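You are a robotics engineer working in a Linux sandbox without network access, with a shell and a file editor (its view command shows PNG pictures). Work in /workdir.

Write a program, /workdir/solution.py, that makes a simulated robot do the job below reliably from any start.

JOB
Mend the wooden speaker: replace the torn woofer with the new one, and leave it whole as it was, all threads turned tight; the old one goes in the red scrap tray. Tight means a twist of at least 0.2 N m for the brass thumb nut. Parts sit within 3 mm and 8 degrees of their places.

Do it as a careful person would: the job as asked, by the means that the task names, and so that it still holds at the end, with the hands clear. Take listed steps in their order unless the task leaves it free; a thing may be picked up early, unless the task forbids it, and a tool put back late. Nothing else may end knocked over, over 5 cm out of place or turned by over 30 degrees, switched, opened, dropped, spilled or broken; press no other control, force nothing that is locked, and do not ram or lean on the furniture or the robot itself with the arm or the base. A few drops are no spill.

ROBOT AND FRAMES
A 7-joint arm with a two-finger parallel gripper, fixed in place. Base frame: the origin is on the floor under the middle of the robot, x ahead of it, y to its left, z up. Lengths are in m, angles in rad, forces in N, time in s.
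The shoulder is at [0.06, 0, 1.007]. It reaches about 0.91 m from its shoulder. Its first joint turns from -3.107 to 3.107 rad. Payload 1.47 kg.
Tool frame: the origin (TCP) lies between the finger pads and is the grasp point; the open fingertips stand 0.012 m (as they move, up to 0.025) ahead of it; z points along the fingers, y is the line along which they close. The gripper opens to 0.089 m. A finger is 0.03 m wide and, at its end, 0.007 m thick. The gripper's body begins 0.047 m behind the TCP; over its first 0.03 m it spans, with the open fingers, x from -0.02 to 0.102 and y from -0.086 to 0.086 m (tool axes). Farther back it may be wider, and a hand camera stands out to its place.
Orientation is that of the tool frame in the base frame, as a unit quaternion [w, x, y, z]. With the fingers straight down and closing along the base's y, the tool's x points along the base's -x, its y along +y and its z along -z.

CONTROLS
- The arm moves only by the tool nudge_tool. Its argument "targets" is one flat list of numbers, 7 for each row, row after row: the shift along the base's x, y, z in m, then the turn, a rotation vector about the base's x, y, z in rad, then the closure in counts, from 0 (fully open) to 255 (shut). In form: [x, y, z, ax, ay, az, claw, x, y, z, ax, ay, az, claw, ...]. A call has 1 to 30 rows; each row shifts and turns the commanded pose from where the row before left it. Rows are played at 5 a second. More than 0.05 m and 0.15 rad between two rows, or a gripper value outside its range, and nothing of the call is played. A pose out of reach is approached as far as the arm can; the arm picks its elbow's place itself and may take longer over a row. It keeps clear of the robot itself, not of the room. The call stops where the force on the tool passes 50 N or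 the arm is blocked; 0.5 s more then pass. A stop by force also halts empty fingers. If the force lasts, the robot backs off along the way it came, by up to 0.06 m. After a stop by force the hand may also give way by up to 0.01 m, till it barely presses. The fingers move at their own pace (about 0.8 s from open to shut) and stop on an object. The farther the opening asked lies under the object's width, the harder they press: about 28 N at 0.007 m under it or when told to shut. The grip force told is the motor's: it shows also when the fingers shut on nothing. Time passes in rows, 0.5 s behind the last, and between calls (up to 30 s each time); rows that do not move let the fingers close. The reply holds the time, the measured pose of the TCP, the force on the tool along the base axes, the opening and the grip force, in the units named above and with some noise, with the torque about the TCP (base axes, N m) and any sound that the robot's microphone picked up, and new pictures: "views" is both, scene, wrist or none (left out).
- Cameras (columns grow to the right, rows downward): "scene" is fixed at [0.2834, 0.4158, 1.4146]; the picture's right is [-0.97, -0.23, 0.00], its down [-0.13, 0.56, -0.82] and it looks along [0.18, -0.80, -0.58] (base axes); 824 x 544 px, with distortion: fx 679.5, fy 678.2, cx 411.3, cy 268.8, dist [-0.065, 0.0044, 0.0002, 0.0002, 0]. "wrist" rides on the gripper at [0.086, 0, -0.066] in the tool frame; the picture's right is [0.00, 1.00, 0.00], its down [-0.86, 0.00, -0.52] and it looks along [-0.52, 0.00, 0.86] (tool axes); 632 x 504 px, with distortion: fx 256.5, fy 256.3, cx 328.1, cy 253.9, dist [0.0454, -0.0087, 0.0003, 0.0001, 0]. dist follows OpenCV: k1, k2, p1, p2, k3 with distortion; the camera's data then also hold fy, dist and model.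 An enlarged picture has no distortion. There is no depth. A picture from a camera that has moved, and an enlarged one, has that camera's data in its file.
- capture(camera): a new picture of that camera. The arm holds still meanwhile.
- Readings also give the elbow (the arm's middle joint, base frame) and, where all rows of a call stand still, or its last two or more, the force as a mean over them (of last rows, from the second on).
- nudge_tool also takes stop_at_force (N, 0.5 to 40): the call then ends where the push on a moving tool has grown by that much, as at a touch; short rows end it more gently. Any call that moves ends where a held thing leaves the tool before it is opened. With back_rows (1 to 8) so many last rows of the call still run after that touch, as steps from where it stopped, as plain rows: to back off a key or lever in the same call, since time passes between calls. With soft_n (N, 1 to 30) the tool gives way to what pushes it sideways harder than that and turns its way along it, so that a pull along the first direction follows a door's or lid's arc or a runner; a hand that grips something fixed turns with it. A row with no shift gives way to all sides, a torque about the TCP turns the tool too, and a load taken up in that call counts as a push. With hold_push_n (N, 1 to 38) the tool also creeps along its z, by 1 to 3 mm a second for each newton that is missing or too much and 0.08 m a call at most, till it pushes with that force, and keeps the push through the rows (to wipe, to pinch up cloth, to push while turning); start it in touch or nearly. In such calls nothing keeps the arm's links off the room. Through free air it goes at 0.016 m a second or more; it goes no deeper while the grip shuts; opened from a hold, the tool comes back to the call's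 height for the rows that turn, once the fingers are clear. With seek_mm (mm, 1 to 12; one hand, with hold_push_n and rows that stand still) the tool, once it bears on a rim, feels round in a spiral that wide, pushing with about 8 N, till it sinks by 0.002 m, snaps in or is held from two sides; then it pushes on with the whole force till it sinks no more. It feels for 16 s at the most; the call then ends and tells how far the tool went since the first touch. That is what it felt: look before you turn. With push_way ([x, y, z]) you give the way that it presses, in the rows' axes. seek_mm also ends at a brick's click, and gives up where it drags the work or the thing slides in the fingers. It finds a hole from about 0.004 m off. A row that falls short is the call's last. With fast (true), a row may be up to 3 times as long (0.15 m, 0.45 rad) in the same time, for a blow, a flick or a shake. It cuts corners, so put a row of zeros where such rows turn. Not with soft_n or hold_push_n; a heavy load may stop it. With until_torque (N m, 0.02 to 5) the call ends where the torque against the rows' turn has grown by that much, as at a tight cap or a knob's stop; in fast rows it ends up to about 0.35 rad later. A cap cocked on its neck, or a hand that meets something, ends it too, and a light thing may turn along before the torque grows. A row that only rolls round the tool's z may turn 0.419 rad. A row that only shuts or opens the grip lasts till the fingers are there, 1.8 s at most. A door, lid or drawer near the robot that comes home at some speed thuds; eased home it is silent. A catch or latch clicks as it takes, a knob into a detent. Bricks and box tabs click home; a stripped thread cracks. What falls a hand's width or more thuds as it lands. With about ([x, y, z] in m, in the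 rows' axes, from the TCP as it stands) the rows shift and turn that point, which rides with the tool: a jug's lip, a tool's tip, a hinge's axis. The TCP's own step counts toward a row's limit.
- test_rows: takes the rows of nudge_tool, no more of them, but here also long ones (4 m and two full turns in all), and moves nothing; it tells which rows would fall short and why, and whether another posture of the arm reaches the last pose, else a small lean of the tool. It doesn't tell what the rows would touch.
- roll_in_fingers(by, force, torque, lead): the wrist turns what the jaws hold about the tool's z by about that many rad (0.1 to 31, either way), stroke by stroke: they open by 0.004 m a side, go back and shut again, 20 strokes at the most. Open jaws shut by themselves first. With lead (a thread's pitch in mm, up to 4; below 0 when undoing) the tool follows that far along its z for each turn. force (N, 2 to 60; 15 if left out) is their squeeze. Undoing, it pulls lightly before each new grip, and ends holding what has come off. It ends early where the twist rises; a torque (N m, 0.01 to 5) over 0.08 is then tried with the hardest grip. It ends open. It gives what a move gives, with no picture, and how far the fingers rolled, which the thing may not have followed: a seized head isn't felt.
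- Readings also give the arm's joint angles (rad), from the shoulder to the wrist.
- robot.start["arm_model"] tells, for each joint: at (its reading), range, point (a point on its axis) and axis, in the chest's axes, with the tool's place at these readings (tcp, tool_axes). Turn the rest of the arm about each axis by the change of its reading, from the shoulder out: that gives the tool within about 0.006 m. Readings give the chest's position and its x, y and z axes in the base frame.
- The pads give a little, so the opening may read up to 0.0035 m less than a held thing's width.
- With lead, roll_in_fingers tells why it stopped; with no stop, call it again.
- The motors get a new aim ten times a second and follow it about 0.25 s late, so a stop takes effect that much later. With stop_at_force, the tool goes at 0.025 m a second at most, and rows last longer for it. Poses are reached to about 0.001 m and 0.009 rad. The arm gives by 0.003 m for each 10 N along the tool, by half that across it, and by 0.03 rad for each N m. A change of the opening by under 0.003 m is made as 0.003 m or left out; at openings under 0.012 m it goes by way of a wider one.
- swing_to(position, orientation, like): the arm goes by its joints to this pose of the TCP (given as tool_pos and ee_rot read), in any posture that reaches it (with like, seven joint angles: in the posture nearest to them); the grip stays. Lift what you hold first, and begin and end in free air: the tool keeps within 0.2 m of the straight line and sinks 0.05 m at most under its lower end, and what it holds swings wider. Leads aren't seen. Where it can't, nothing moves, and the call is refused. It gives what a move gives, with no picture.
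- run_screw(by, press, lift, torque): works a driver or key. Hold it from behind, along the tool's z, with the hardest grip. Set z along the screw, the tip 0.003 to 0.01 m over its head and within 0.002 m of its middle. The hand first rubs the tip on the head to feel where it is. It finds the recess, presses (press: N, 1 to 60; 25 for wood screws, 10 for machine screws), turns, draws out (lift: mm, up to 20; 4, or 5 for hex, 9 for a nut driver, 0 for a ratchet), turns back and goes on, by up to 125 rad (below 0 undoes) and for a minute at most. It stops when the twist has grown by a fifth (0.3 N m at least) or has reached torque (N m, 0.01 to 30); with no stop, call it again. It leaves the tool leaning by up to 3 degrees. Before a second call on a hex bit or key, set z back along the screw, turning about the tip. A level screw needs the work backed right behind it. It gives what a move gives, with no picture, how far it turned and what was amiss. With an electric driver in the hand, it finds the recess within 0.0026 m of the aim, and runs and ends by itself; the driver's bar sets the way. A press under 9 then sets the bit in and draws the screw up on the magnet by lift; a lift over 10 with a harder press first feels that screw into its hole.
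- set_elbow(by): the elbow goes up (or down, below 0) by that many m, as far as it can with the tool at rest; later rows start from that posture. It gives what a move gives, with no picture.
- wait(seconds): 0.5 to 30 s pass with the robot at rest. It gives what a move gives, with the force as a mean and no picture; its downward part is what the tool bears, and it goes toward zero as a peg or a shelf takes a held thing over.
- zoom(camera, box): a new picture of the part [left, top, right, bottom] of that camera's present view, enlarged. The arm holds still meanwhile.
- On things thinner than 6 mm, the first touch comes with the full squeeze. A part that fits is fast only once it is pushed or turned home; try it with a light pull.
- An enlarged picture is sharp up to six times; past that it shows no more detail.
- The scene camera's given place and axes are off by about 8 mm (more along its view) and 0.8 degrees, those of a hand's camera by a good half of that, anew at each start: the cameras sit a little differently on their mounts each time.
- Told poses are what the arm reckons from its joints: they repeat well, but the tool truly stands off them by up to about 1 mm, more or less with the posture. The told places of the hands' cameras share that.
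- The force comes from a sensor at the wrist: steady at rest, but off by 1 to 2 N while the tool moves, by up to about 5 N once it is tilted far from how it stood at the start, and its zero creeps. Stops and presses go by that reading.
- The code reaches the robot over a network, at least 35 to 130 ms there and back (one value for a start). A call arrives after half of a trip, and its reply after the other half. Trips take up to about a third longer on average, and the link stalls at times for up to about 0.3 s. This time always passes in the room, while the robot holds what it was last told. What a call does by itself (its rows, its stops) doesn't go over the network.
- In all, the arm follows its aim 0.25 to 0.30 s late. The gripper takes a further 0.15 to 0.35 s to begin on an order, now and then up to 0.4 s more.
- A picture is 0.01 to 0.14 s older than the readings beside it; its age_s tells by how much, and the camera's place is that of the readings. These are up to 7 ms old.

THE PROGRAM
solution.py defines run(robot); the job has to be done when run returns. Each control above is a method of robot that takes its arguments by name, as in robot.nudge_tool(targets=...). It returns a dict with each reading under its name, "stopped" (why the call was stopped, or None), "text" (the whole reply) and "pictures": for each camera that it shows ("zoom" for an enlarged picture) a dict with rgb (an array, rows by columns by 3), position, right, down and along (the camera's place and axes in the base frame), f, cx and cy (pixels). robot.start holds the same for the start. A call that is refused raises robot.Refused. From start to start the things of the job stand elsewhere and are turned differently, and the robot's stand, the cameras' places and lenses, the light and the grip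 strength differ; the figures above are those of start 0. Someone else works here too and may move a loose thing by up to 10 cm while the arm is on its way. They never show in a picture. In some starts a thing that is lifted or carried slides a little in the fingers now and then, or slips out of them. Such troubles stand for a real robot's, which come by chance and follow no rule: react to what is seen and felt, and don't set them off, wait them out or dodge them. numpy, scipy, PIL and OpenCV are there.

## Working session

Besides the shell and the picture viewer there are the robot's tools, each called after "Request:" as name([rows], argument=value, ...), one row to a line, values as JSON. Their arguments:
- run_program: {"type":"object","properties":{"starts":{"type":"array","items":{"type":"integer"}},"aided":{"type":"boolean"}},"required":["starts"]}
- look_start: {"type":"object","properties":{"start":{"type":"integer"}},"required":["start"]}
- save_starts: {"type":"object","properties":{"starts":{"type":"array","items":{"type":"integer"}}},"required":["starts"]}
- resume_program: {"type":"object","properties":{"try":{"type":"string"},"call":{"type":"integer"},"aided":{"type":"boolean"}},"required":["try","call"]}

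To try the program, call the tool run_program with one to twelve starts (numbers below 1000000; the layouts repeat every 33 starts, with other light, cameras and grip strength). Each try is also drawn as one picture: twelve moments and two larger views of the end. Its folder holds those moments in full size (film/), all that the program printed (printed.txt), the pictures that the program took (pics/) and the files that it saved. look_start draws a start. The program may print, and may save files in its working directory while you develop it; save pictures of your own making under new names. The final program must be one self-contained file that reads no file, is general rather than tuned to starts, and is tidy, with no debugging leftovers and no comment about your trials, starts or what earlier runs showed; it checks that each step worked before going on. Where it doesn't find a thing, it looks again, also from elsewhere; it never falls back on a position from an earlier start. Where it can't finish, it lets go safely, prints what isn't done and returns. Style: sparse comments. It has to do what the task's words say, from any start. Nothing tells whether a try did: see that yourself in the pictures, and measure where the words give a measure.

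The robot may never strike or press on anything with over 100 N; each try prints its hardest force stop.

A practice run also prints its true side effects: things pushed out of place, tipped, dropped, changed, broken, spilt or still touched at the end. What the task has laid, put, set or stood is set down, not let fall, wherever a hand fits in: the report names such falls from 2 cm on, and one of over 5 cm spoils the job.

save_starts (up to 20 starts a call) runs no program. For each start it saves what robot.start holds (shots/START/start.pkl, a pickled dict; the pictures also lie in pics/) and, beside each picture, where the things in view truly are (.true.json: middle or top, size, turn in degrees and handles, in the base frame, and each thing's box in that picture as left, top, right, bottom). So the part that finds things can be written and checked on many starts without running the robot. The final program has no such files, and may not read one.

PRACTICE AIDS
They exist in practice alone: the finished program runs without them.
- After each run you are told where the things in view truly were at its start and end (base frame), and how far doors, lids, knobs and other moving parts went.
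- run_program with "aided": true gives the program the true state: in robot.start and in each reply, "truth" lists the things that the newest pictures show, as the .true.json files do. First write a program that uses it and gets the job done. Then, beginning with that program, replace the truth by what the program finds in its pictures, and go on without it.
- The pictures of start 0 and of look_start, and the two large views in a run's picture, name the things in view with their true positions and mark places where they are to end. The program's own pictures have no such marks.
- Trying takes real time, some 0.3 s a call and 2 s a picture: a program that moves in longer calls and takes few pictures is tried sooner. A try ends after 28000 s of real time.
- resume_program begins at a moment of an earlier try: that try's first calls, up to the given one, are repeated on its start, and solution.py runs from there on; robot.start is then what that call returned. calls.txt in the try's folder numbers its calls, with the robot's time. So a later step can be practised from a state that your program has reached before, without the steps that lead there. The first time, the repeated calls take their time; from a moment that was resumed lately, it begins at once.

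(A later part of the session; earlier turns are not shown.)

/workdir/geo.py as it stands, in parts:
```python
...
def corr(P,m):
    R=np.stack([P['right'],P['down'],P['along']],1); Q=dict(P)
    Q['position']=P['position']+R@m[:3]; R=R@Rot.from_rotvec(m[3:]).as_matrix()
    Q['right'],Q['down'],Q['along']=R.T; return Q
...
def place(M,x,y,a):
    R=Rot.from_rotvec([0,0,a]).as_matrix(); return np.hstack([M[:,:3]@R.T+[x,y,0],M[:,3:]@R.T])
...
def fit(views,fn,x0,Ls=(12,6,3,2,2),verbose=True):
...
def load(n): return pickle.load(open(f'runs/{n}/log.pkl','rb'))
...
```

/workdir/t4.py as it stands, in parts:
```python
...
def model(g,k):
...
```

View /workdir/m.png

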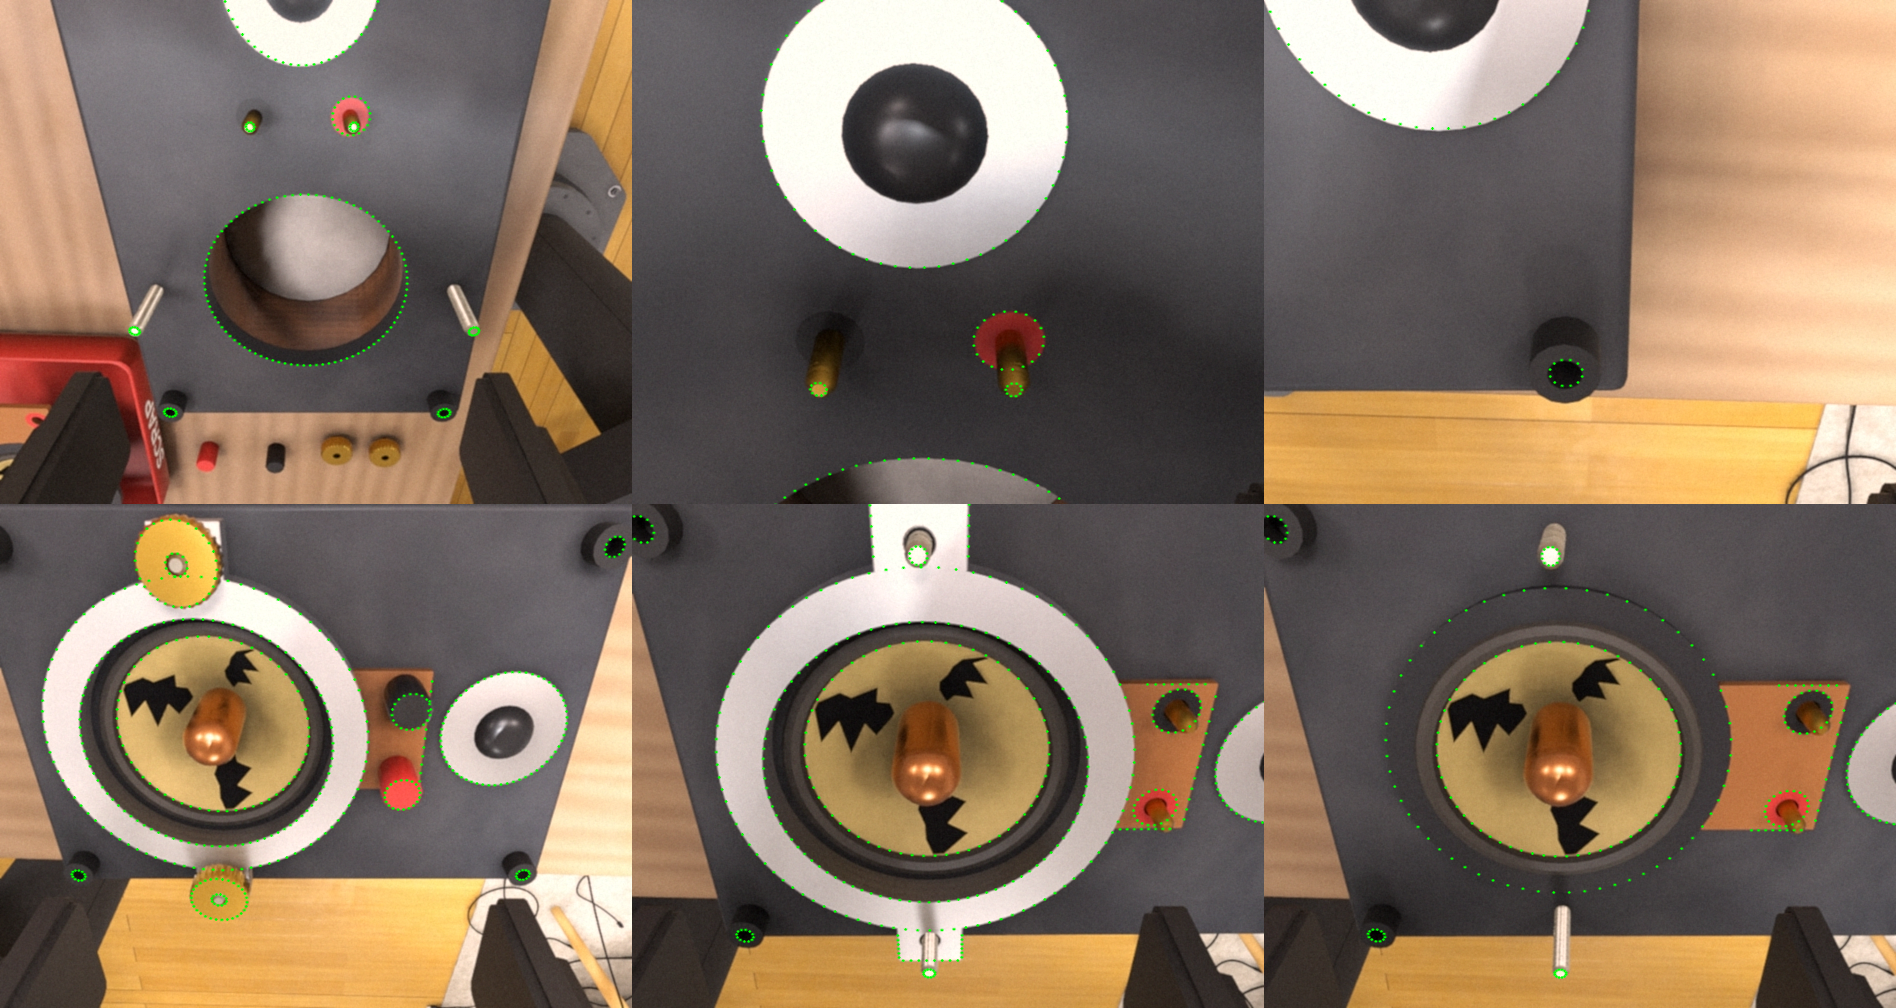

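```bash
cd /workdir
cat > t5.py <<'EOF'
src=open('t4.py').read().split('x=fit')[0]; exec(src)
x4=pickle.load(open('x4.pkl','rb')); g=dict(zip(names,x4[6:])); m=x4[:6]
for P in V:
    M=model(g,P['k'])
    x=fit([P],lambda x,P:(corr(P,m),place(M,*x[:3])+[0,0,x[3],0,0,0]),list(x4[6:9])+[0],Ls=(4,2),verbose=False)
    Rc=np.stack([P['right'],P['down'],P['along']],1)
    print(P['k'],P['tp'],'yaw %4.0f'%np.degrees(np.arctan2(P['tR'][1,0],P['tR'][0,0])),((x[:2]-x4[6:8])*1000).round(2),'z %.2f'%(x[3]*1000),'a %.2f'%np.degrees(x[2]-x4[8]),(P['tR'].T@(P['position']-P['tp'])*1000).round(1),P['tR'][:2,2].round(4))
EOF
python3 t5.py
```

```text
empty [0.5864 0.0863 0.9305] yaw  -43 [-0.09  0.55] z -0.35 a 0.10 [ 86.6  -2.  -66.7] [0.0007 0.0019]
empty [0.5866 0.0858 0.9306] yaw   47 [-0.07 -0.06] z -0.19 a 0.08 [ 87.9   0.9 -66.6] [-0.001  -0.0026]
empty [0.5864 0.0859 0.9301] yaw -133 [ 0.01 -0.16] z -0.06 a 0.10 [ 84.6  -0.9 -66.8] [-0.0018 -0.0008]
empty [0.5869 0.0858 0.9303] yaw  137 [-0.24 -0.17] z 0.04 a 0.08 [ 85.6   1.4 -66.7] [-0.0033 -0.003 ]
empty [0.6252 0.0498 0.8897] yaw  -43 [-0.34 -0.09] z -0.15 a 0.13 [ 87.3  -1.7 -67.5] [0.0007 0.0019]
empty [0.6256 0.0498 0.8902] yaw   47 [-0.29 -0.15] z -0.33 a -0.00 [ 88.    0.8 -67.2] [-0.001  -0.0026]
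empty [0.6252 0.0497 0.89  ] yaw  137 [-0.2  -0.02] z 0.09 a 0.15 [ 85.8   1.7 -67.2] [0. 0.]
empty [0.5205 0.0529 0.8904] yaw  -43 [-0.16 -0.19] z -0.20 a -0.12 [ 87.3  -1.6 -67. ] [ 0.003  -0.0033]
empty [0.5207 0.0531 0.8904] yaw   47 [-0.03 -0.02] z 0.09 a 0.01 [ 88.    0.9 -67.1] [0.0037 0.0016]
empty [0.5206 0.0532 0.8905] yaw -133 [-0.56  0.06] z -0.31 a 0.09 [ 85.2  -0.2 -67.1] [-0.0018 -0.0008]
empty [ 0.6233 -0.044   0.8901] yaw  -43 [-0.48  0.02] z -0.36 a -0.02 [ 87.1  -1.6 -67.2] [-0.0037  0.0015]
empty [ 0.6232 -0.0436  0.8901] yaw   47 [-0.55 -0.09] z -0.17 a 0.05 [ 88.1   0.7 -67.2] [-0.0029 -0.0034]
empty [ 0.6231 -0.0443  0.8901] yaw -133 [-3.13 -2.62] z 5.39 a -0.03 [ 84.8  -0.7 -67.1] [ 0.0008 -0.0018]
nuts [0.5936 0.0787 0.9504] yaw  -43 [-0.06  0.05] z 0.00 a -0.09 [ 87.   -1.5 -66.9] [-0.0004  0.0045]
nuts [0.5937 0.0787 0.9501] yaw   47 [0.01 0.04] z -0.05 a -0.08 [ 87.8   0.7 -66.8] [-0.001  -0.0026]
nuts [0.5941 0.0786 0.9502] yaw -133 [ 0.03 -0.04] z 0.06 a -0.09 [ 84.6  -0.5 -67. ] [-0.0016  0.0037]
nuts [0.5935 0.079  0.9499] yaw  137 [ 0.09 -0.08] z -0.01 a -0.07 [ 85.7   1.7 -67. ] [0. 0.]
ring [0.5676 0.1033 0.9197] yaw  -43 [0.08 0.01] z -0.06 a 0.12 [ 87.   -1.7 -67.5] [ 0.0011 -0.0026]
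ring [0.5675 0.1037 0.9198] yaw   47 [0.04 0.15] z 0.07 a 0.10 [ 88.2   0.9 -67.2] [ 0.0016 -0.0037]
ring [0.5677 0.1035 0.9201] yaw -133 [-0.21 -0.04] z -0.06 a 0.10 [ 84.8  -0.6 -67. ] [0.0021 0.0053]
ring [0.5679 0.1038 0.9202] yaw  137 [ 0.05 -0.1 ] z 0.16 a 0.09 [ 85.5   1.9 -67.1] [ 0.0019 -0.0007]
woofer [0.5676 0.1053 0.9198] yaw  -43 [-0.07  0.02] z -0.17 a 0.04 [ 87.1  -1.6 -66.8] [ 0.0019 -0.0007]
woofer [0.5678 0.1035 0.9203] yaw   47 [0.07 0.  ] z 0.09 a 0.12 [ 88.2   0.7 -66.9] [0.0018 0.0008]
woofer [0.5675 0.1037 0.9204] yaw -133 [-0.05  0.14] z 0.13 a 0.10 [ 84.7  -0.6 -67. ] [ 0.0026 -0.001 ]
woofer [0.5678 0.1037 0.9202] yaw  137 [-0.03  0.16] z 0.16 a 0.08 [ 86.    1.9 -67. ] [ 0.0011 -0.0026]
guard [0.5943 0.0794 0.97  ] yaw -133 [0.04 0.01] z 0.13 a -0.12 [ 84.9  -0.8 -66.9] [-0.0016  0.0037]
guard [0.5944 0.0789 0.9703] yaw  -43 [0.11 0.09] z -0.09 a -0.07 [ 87.3  -1.5 -66.7] [-0.0033 -0.003 ]
guard [0.5944 0.079  0.9702] yaw   47 [0.18 0.06] z -0.17 a -0.06 [ 87.9   0.9 -66.8] [ 0.0008 -0.0018]
guard [0.5943 0.079  0.9702] yaw  137 [0.07 0.14] z 0.13 a -0.07 [ 85.6   1.7 -67. ] [0.0026 0.0011]
```

```bash
cd /workdir
cat > t6.py <<'EOF'
src=open('t4.py').read().split('x=fit')[0]; exec(src)
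np.set_printoptions(suppress=True,precision=4,linewidth=150)
c,s=np.cos(np.radians(31)),np.sin(np.radians(31))
Rn=np.array([[0,1,0],[-c,0,-s],[-s,0,c]]).T
D={}
for P in V:
    Rc=np.stack([P['right'],P['down'],P['along']],1)
    D.setdefault(round(np.degrees(np.arctan2(P['tR'][1,0],P['tR'][0,0]))),[]).append(Rot.from_matrix(P['tR'].T@Rc@Rn.T).as_rotvec())
for k,v in D.items(): print(k,np.mean(v,0),np.std(v,0))
for s in range(0,33,2):
    d=pickle.load(open(f'shots/{s}/start.pkl','rb')); P=d['pictures']['wrist']; am=d['arm_model']
    Rc=np.stack([P['right'],P['down'],P['along']],1); Rt=np.array(am['tool_axes']).T
    print(s,Rt.T@(P['position']-d['tool_pos'])*1000,Rot.from_matrix(Rt.T@Rc@Rn.T).as_rotvec(),(np.array(am['tcp'])+[0,0,1.007]-d['tool_pos'])*1000,P['cx'],P['cy'],P['dist'][:2],d['gripper_width'])
EOF
python3 t6.py
```

```text
-43 [ 0.0002 -0.0021  0.0007] [0.0011 0.001  0.0008]
47 [-0.0005 -0.0021  0.0023] [0.0005 0.0007 0.0006]
-133 [ 0.0009 -0.0027  0.0007] [0.0008 0.0006 0.0004]
137 [-0.0003 -0.0036  0.001 ] [0.0009 0.0005 0.0013]
0 [ 87.6913   1.465  -67.0081] [-0.0005 -0.0011 -0.0011] [0. 0. 0.] 328.1 253.9 [ 0.0454 -0.0087] 0.0888
2 [ 84.7068   0.6696 -67.0917] [-0.0015 -0.0025 -0.0014] [-0.1  0.1 -0. ] 328.1 253.9 [ 0.0454 -0.0087] 0.0888
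4 [ 84.8134  -0.5731 -67.1833] [-0.0012 -0.0038 -0.0019] [ 0.  -0.1  0.2] 328.1 253.9 [ 0.0454 -0.0087] 0.0888
6 [ 88.4329   0.0856 -67.0887] [-0.0002 -0.0029  0.0007] [-0.2 -0.2  0. ] 328.1 253.9 [ 0.0454 -0.0087] 0.0888
8 [ 87.487    0.965  -66.9175] [-0.     -0.0019 -0.0013] [ 0.  -0.2 -0.1] 328.1 253.9 [ 0.0454 -0.0087] 0.0888
10 [ 85.4867  -0.4915 -66.6171] [ 0.001  -0.0015 -0.0026] [-0.1 -0.1 -0.1] 328.1 253.9 [ 0.0454 -0.0087] 0.0888
12 [ 85.5867  -0.8048 -66.917 ] [ 0.0009 -0.004   0.001 ] [ 0.  -0.1  0.2] 328.1 253.9 [ 0.0454 -0.0087] 0.0888
14 [ 85.8523   0.7213 -66.6604] [-0.0003 -0.0025 -0.0025] [-0.2 -0.2  0.1] 328.1 253.9 [ 0.0454 -0.0087] 0.0888
16 [ 83.2643  -1.467  -63.1162] [-0.0004 -0.0026  0.0002] [0. 0. 0.] 328.1 253.9 [ 0.0454 -0.0087] 0.0888
18 [ 87.2733  -1.0846 -67.035 ] [-0.0006 -0.0011 -0.001 ] [ 0.  -0.1  0. ] 328.1 253.9 [ 0.0454 -0.0087] 0.0888
20 [ 87.7865   0.2217 -67.3176] [-0.0002 -0.0028  0.0006] [ 0.  -0.1  0.2] 328.1 253.9 [ 0.0454 -0.0087] 0.0888
22 [ 86.3407  -1.2214 -66.8783] [-0.0012 -0.0022  0.0005] [0.  0.  0.1] 328.1 253.9 [ 0.0454 -0.0087] 0.0888
24 [ 85.4561  -1.0408 -66.9313] [ 0.0007 -0.0021  0.0002] [ 0.   0.1 -0. ] 328.1 253.9 [ 0.0454 -0.0087] 0.0888
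26 [ 87.1575   1.1471 -66.7845] [-0.0001 -0.003  -0.    ] [ 0.  -0.1 -0.1] 328.1 253.9 [ 0.0454 -0.0087] 0.0888
28 [ 87.0668   1.1689 -66.812 ] [-0.0004 -0.0036 -0.0016] [-0.2  0.  -0. ] 328.1 253.9 [ 0.0454 -0.0087] 0.0888
30 [ 86.8128  -1.3347 -66.7826] [-0.0004 -0.002  -0.    ] [-0.1  0.1 -0.1] 328.1 253.9 [ 0.0454 -0.0087] 0.0888
32 [ 86.7335  -1.     -66.8567] [-0.002  -0.0042  0.0023] [ 0.3  0.  -0.1] 328.1 253.9 [ 0.0454 -0.0087] 0.0887
```

```bash
mkdir -p /workdir/src; cd /workdir
cat > src/a_core.py <<'EOF'
"""Replace the torn woofer of the wooden speaker and put the speaker together again."""
import cv2
import numpy as np
from scipy import ndimage
from scipy.spatial.transform import Rotation

TABLE = 0.74
SHOULDER = np.array([0.06, 0.0, 1.007])
MM = 0.001


class Unfinished(Exception):
    """The job cannot go on."""


class Retry(Exception):
    """A step went wrong in a way that a fresh look and a fresh grip may mend."""


# ---------------------------------------------------------------- frames

def wrap(angle):
    return (angle + np.pi) % (2 * np.pi) - np.pi


def frame(shift=(0, 0, 0), turn=(0, 0, 0)):
    T = np.eye(4)
    T[:3, :3] = Rotation.from_rotvec(turn).as_matrix()
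    T[:3, 3] = shift
    return T


def level(x, y, z, yaw=0.0):
    return frame((x, y, z), (0, 0, yaw))


def raised(T, dz):
    return frame((0, 0, dz)) @ T


def moved_to(T, position):
    return frame(np.asarray(position) - T[:3, 3]) @ T


def inv(T):
    return np.linalg.inv(T)


def apply(T, points):
    return np.asarray(points, float) @ T[:3, :3].T + T[:3, 3]


def turn_of(T):
    return Rotation.from_matrix(T[:3, :3]).as_rotvec()


def yaw_of(T):
    return np.arctan2(T[1, 0], T[0, 0])


def tilt_of(T):
    return np.arccos(min(1.0, abs(T[2, 2])))


def gap(A, B):
    return np.linalg.norm(A[:2, 3] - B[:2, 3])


def bearing(p):
    return np.arctan2(p[1] - SHOULDER[1], p[0] - SHOULDER[0])


def radius(p):
    return np.hypot(p[0] - SHOULDER[0], p[1] - SHOULDER[1])


def polar(r, angle, z):
    return np.array([SHOULDER[0] + r * np.cos(angle), SHOULDER[1] + r * np.sin(angle), z])


def hand(position, yaw, lean=0.0):
    """Tool pose with the fingers down, x along yaw, and the tips swung towards x by lean."""
    return level(*position, yaw) @ frame(turn=(np.pi, 0, 0)) @ frame(turn=(0, lean, 0))


# ---------------------------------------------------------------- shapes
# A shape is an array of edge points: place (3), direction (3) and, for the outline
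# of a round rod, the signed radius about that place.

def circle(x, y, z, r, n, first=0.0, last=2 * np.pi):
    a = first + (np.arange(n) + 0.5) / n * (last - first)
    return np.stack([x + r * np.cos(a), y + r * np.sin(a), z + 0 * a,
                     -np.sin(a), np.cos(a), 0 * a, 0 * a], 1)


def line(p, q, n, r=0.0):
    p, q = np.array(p, float), np.array(q, float)
    places = p + (np.arange(n)[:, None] + 0.5) / n * (q - p)
    return np.hstack([places, np.tile([*(q - p) / np.linalg.norm(q - p), r], (n, 1))])


def rod(p, q, n, r):
    return np.vstack([line(p, q, n, r), line(p, q, n, -r)])


def join(*shapes):
    return np.vstack(shapes)


def placed(T, shape):
    return np.hstack([apply(T, shape[:, :3]), shape[:, 3:6] @ T[:3, :3].T, shape[:, 6:]])

EOF
cat > src/c_view.py <<'EOF'

# ---------------------------------------------------------------- pictures

class View:
    """A picture of the hand's camera with the tool pose it was taken from."""

    def __init__(self, picture, tool):
        self.tool = tool
        self.rgb = np.ascontiguousarray(picture["rgb"], np.uint8)
        self.focal = np.array([picture["f"], picture.get("fy", picture["f"])], float)
        self.centre = np.array([picture["cx"], picture["cy"]], float)
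        self.dist = np.array(picture.get("dist", np.zeros(5)), float)
        self.size = np.array(self.rgb.shape[1::-1])
        self.tone = cv2.GaussianBlur((self.rgb / np.float32(255)) ** np.float32(0.7), (0, 0), 0.9)
        slope = np.linalg.norm(self.tone[1:, ::3] - self.tone[:-1, ::3], axis=2)
        self.grain = max(float(np.percentile(slope, 40)), 0.002)
        self.fields = {}

    def pixels(self, points):
        depth = np.maximum(points[..., 2], 1e-4)
        x, y = points[..., 0] / depth, points[..., 1] / depth
        k1, k2, p1, p2, _ = self.dist
        rr = x * x + y * y
        gain = 1 + rr * (k1 + rr * k2)
        u = np.stack([x * gain + 2 * p1 * x * y + p2 * (rr + 2 * x * x),
                      y * gain + 2 * p2 * x * y + p1 * (rr + 2 * y * y)], -1)
        return np.where((rr < 3)[..., None], u * self.focal + self.centre, -1000.0)

    def inside(self, u, border=3):
        return np.all((u > border) & (u < self.size - 1 - border), axis=-1)

    def outline(self, shape, T):
        """Pixels, normals and pixels per metre of a shape; T (or a stack) leads into the camera."""
        turn = np.swapaxes(T[..., :3, :3], -1, -2)
        points = shape[:, :3] @ turn + T[..., None, :3, 3]
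        ways = shape[:, 3:6] @ turn
        if shape[:, 6].any():
            side = np.cross(ways, points)
            points = points + side * shape[:, 6:] / (np.linalg.norm(side, axis=-1, keepdims=True) + 1e-9)
        u = self.pixels(points)
        along = self.pixels(points + 1e-4 * ways) - u
        along /= np.linalg.norm(along, axis=-1, keepdims=True) + 1e-12
        return u, along[..., ::-1] * (-1, 1), self.focal[0] / np.maximum(points[..., 2], 0.02)

    def sample(self, image, u):
        u = u.astype(np.float32)
        return cv2.remap(image, u[..., 0], u[..., 1], cv2.INTER_LINEAR)

    def edges(self, shape, T, span):
        """The edge next to each point of the shape, sought within span metres along its normal."""
        u, normal, scale = self.outline(shape, T)
        width = np.clip(span * scale, 1.5, 40)[:, None]
        steps = np.arange(-np.ceil(width.max()) - 1, np.ceil(width.max()) + 1.1, 0.5)
        track = u[:, None] + steps[:, None] * normal[:, None]
        along = (normal[:, ::-1] * (1, -1))[:, None]
        profile = sum(self.sample(self.tone, track + k * along) for k in (-2, -1, 0, 1, 2)) / 5
        slope = np.linalg.norm(profile[:, 2:] - profile[:, :-2], axis=2)
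        before, here, after, steps = slope[:, :-2], slope[:, 1:-1], slope[:, 2:], steps[2:-2]
        peak = (here >= before) & (here > after) & (here > 1.5 * self.grain) & (abs(steps) <= width)
        peak &= self.inside(track[:, 2:-2])
        best = np.argmax(peak * np.sqrt(here) * np.exp(-(steps / width) ** 2), 1)
        pick = np.arange(len(best)), best
        bend = np.minimum(before[pick] - 2 * here[pick] + after[pick], -1e-9)
        offset = steps[best] + np.clip(0.25 * (before[pick] - after[pick]) / bend, -0.5, 0.5)
        return u + offset[:, None] * normal, normal, scale, peak[pick]

    def match(self, shape, T, blur):
        """How well the picture's edges run along the shape, point by point, from -1 to 1."""
        if blur not in self.fields:
            field = edge_field(self.tone, self.grain)
            self.fields[blur] = cv2.GaussianBlur(field, (0, 0), blur) if blur else field
        u, normal, _ = self.outline(shape, T)
        field = self.sample(self.fields[blur], u.reshape(-1, len(shape), 2)).reshape(u.shape)
        nx, ny = normal[..., 0], normal[..., 1]
        return field[..., 0] * (nx * nx - ny * ny) + field[..., 1] * 2 * nx * ny


def edge_field(tone, grain):
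    """Edge directions as doubled angles, of length near 1 on the crest of a clear edge."""
    gx = cv2.Sobel(tone, cv2.CV_32F, 1, 0, scale=0.125)
    gy = cv2.Sobel(tone, cv2.CV_32F, 0, 1, scale=0.125)
    xx, yy, xy = (gx * gx).sum(2), (gy * gy).sum(2), (gx * gy).sum(2)
    power = xx + yy
    norm = 0.5 * power + 0.5 * cv2.dilate(power, np.ones((5, 5), np.uint8)) + (2 * grain) ** 2
    return np.dstack([(xx - yy) / norm, 2 * xy / norm]).astype(np.float32)


def fit(sights, start, sigma, spans):
    """Robust least squares on edge distances. sights: (view, shape, params -> pose in camera)."""
    start, sigma = np.array(start, float), np.array(sigma, float)
    x = start.copy()
    for span in spans:
        found = [view.edges(shape, pose(x), span) for view, shape, pose in sights]

        def misses(x):
            return np.concatenate([
                (((view.outline(shape, pose(x))[0] - u) * normal).sum(1) / scale)[ok]
                for (view, shape, pose), (u, normal, scale, ok) in zip(sights, found)])

        pixel = np.concatenate([1 / scale[ok] for _, _, scale, ok in found])
        if len(pixel) < 8:
            break
        slack = np.maximum(span / 4, 0.6 * pixel)
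        miss = misses(x)
        J = np.stack([(misses(x + 1e-5 * e) - miss) / 1e-5 for e in np.eye(len(x))], 1)
        step = np.zeros(len(x))
        for _ in range(8):
            left = (miss + J @ step) / slack
            weight = 1 / (2 * slack * (1 + left ** 2)) ** 2
            step = -np.linalg.solve((J.T * weight) @ J + np.diag(sigma ** -2),
                                    (J.T * weight) @ miss + (x - start) / sigma ** 2)
        x = x + step
    return x

EOF
cat > dv.py <<'EOF'
import glob,pickle,os
exec(''.join(open(f).read() for f in sorted(glob.glob('/workdir/src/[a-y]_*.py'))))
np.set_printoptions(precision=4,suppress=True,linewidth=170)
def load(n): return pickle.load(open(glob.glob(f'/workdir/runs/{n}*/log.pkl')[0],'rb'))
def oldview(P):
    T=np.eye(4); T[:3,:3]=P['tR']; T[:3,3]=P['tp']; return View(P,T)
def draw(v,shape,T,col=(0,255,0),im=None,g=1):
    im=((v.rgb/255.)**g*255).astype(np.uint8) if im is None else im
    for u in v.outline(shape,T)[0]:
        if abs(u).max()<3000: cv2.circle(im,tuple(int(k) for k in np.round(u*16)),12,col,-1,cv2.LINE_AA,4)
    return im
def sheet(ims,cols,name='m.png',sc=1):
    ims=[cv2.resize(i,None,fx=sc,fy=sc,interpolation=cv2.INTER_AREA) for i in ims] if sc!=1 else ims
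    h=max(i.shape[0] for i in ims); w=max(i.shape[1] for i in ims); rows=(len(ims)+cols-1)//cols
    W=np.zeros((rows*h,cols*w,3),np.uint8)
    for k,i in enumerate(ims): W[k//cols*h:k//cols*h+i.shape[0],k%cols*w:k%cols*w+i.shape[1]]=i
    cv2.imwrite('/workdir/'+name,W[...,::-1])
M0=np.eye(4); c_,s_=np.cos(np.radians(31.1)),np.sin(np.radians(31.1)); M0[:3,:3]=np.array([[0,1,0],[-c_,0,-s_],[-s_,0,c_]]).T; M0[:3,3]=[.0864,0,-.067]
EOF
cat > t7.py <<'EOF'
from dv import *
from scipy.optimize import least_squares
L11=load('011'); L5=load('005'); L4=load('004'); L9=load('009'); L10=load('010')
base=[circle(.086,0,.084,.026,60)]
socks=[circle(a*.107,b*.072,.092,.0032,12) for a in(1,-1) for b in (1,-1)]
ring=[circle(-.036,0,.098,.0636,90),circle(-.036,0,.098,.0497,90)]
studs=[circle(-.036,b*.069,.113,.002,12) for b in (1,-1)]
S=[(oldview(P),join(*base,*socks,*studs,circle(-.036,0,.082,.0468,90))) for P in L11[7:19]]+[(oldview(P),join(*base,*socks,*ring)) for P in L5[7:14:2]+L9[:4]]+[(oldview(P),join(*base,*ring)) for P in L4[1:8:2]]
def pose(v): return lambda x: inv(v.tool@M0@frame(x[:3],x[3:6]))@level(*x[6:])
x=fit([(v,s,pose(v)) for v,s in S],[.005,-.003,-.006,0,0,0,.594,.079,.74,-.743],[.01]*3+[.02]*3+[.01,.01,.001,.1],[.003,.002,.001,.0006,.0006])
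print(x*1000); mount=M0@frame(x[:3],x[3:6]); cab=level(*x[6:]); pickle.dump((mount,cab),open('cal1.pkl','wb'))
def measure(views,shape,p0,Ts,spans=(.002,.001,.0006,.0006)):
    names=list(p0); x=np.array(list(p0.values()))
    for sp in spans:
        g=dict(zip(names,x)); F=[v.edges(shape(g),T(g),sp) for v,T in zip(views,Ts)]
        def res(x):
            g=dict(zip(names,x)); return np.concatenate([(((v.outline(shape(g),T(g))[0]-u)*n).sum(1)/sc)[ok] for v,T,(u,n,sc,ok) in zip(views,Ts,F)]+[(x-np.array(list(p0.values())))*.01])*1000
        r=least_squares(res,x,loss='cauchy',f_scale=sp*250,x_scale=.001); x=r.x
    print({k:round(float(v)*1000,2) for k,v in zip(names,x)},'med',np.median(abs(r.fun)).round(3)); return dict(zip(names,x))
def guard(g):
    S=[rod((-.105,y*g['d'],g['wz']),(.105,y*g['d'],g['wz']),24,g['wr']) for y in (-2.5,-1.5,-.5,.5,1.5,2.5)]
    for s in (1,-1):
        S+=[rod((-.1,s*g['fy'],g['fz']),(.1,s*g['fy'],g['fz']),24,g['fr']),rod((s*g['fx'],-.065,g['fz']),(s*g['fx'],.065,g['fz']),16,g['fr']),rod((0,s*.02,g['cz']),(0,s*.065,g['cz']),6,g['cr'])]
        S+=[rod((t*g['lx'],s*g['ly'],.016),(t*g['lx'],s*g['ly'],.032),4,g['lr']) for t in (1,-1)]
    return join(*S,circle(0,0,g['kz'],g['kr'],30),rod((0,0,.044),(0,0,.053),4,g['kR']))
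V=[oldview(P) for P in L4[:8]+L5[:1]]
Ts=[(lambda g,v=v: inv(v.tool@mount)@cab@level(0,0,.083)) for v in V]
g=measure(V,guard,dict(d=.0206,wz=.0375,wr=.0015,fy=.072,fx=.107,fz=.0375,fr=.0025,cz=.0375,cr=.0017,lx=.107,ly=.072,lr=.003,kz=.057,kr=.011,kR=.015),Ts)
ims=[draw(V[i],guard(g),Ts[i](g),g=.7) for i in (1,3,8)]
def ringm(g):
    return join(circle(0,0,.012,g['ro'],90),circle(0,0,.012,g['ri'],90),*[circle(0,s*.069,.012,g['hr'],16) for s in (1,-1)],*[line((t*g['ew'],s*.065,.012),(t*g['ew'],s*.079,.012),6) for s in (1,-1) for t in (1,-1)],*[line((-.011,s*g['el'],.012),(.011,s*g['el'],.012),8) for s in (1,-1)])
V=[oldview(P) for P in L11[2:4]]; Ts=[(lambda g,v=v: inv(v.tool@mount)@level(g['x'],g['y'],g['z'],g['a'])) for v in V]
g=measure(V,ringm,dict(x=.13,y=.521,z=.74,a=-.733,ro=.0636,ri=.0497,hr=.004,ew=.012,el=.0796),Ts,(.003,.002,.001,.0006)); ims+=[draw(V[1],ringm(g),Ts[1](g),g=.7)]
def woof(g):
    return join(circle(0,0,g['cz'],g['cr'],70),circle(0,0,.054,.056,80),*[circle(.078,s*.018,.054,r,16) for s in (1,-1) for r in (g['tr'],g['hr'])],line((g['tx'],-.025,.054),(g['tx'],.025,.054),12),*[line((.055,s*g['ty'],.054),(.087,s*g['ty'],.054),8) for s in(1,-1)],rod((0,0,.04),(0,0,.056),6,g['pr']),circle(0,0,g['bz'],.011,20))
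V=[oldview(P) for P in L11[20:26]]; Ts=[(lambda g,v=v: inv(v.tool@mount)@level(g['x'],g['y'],g['z'],g['a'])) for v in V]
g=measure(V,woof,dict(x=.871,y=.194,z=.74,a=-2.007,cz=.052,cr=.04,tr=.0073,hr=.0037,tx=.089,ty=.027,pr=.011,bz=.03),Ts,(.003,.002,.001,.0006)); ims+=[draw(V[i],woof(g),Ts[i](g),g=.7) for i in (1,5)]
sheet(ims,3)
EOF
time python3 t7.py
```

```text
[   5.2686   -3.1292   -7.0504   -2.7564    2.7811   -4.4357  593.9705   78.7759  740.3081 -743.3629]
{'d': 20.46, 'wz': 38.13, 'wr': 0.98, 'fy': 71.4, 'fx': 107.68, 'fz': 37.28, 'fr': 2.5, 'cz': 36.29, 'cr': 1.98, 'lx': 106.86, 'ly': 71.95, 'lr': 2.47, 'kz': 57.05, 'kr': 11.04, 'kR': 14.85} med 0.346
{'x': 130.8, 'y': 520.84, 'z': 740.03, 'a': -739.78, 'ro': 63.65, 'ri': 49.58, 'hr': 3.58, 'ew': 11.9, 'el': 79.92} med 0.093
{'x': 870.74, 'y': 194.33, 'z': 740.43, 'a': -2007.54, 'cz': 52.56, 'cr': 40.16, 'tr': 7.17, 'hr': 3.59, 'tx': 88.84, 'ty': 26.93, 'pr': 10.32, 'bz': 29.9} med 0.251
real	0m11.940s
user	0m15.430s
sys	0m0.437s
```

View /workdir/m.png

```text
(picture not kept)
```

```bash
cd /workdir
cat > t8.py <<'EOF'
src=open('t7.py').read()
exec(src[:src.index('base=')]); mount,cab=pickle.load(open('cal1.pkl','rb'))
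exec(src[src.index('def measure'):src.index('V=[oldview(P) for P in L4[:8]')])
V=[oldview(P) for P in L4[:8]+L5[:2]]
Ts=[(lambda g,v=v: inv(v.tool@mount)@cab@level(0,0,.083)) for v in V]
g=dict(d=.0206,wz=.0405,wr=.0014,fy=.072,fx=.107,fz=.0405,fr=.0022,cz=.0405,cr=.0017,lx=.107,ly=.072,lr=.0025,kz=.057,kr=.011,kR=.015)
for z in np.arange(.036,.045,.001):
    h=dict(g,wz=z,fz=z,cz=z); print(round(z,3),np.mean([v.match(guard(h),T(h),0).mean() for v,T in zip(V,Ts)]).round(3),end=';')
best=max(np.arange(.036,.045,.0005),key=lambda z:np.mean([v.match(guard(dict(g,wz=z,fz=z,cz=z)),T(g),0).mean() for v,T in zip(V,Ts)]))
g=measure(V,guard,dict(g,wz=best,fz=best,cz=best),Ts,(.0012,.001,.0006,.0006))
sheet([draw(V[i],guard(g),Ts[i](g),g=.7) for i in (1,3,8)],3)
EOF
python3 t8.py
```

```text
0.036 0.334;0.037 0.336;0.038 0.331;0.039 0.35;0.04 0.379;0.041 0.41;0.042 0.38;0.043 0.333;0.044 0.32;{'d': 20.03, 'wz': 41.78, 'wr': 1.16, 'fy': 72.03, 'fx': 107.03, 'fz': 41.19, 'fr': 2.34, 'cz': 40.66, 'cr': 1.88, 'lx': 106.86, 'ly': 71.96, 'lr': 2.47, 'kz': 57.02, 'kr': 11.04, 'kR': 14.83} med 0.259
```

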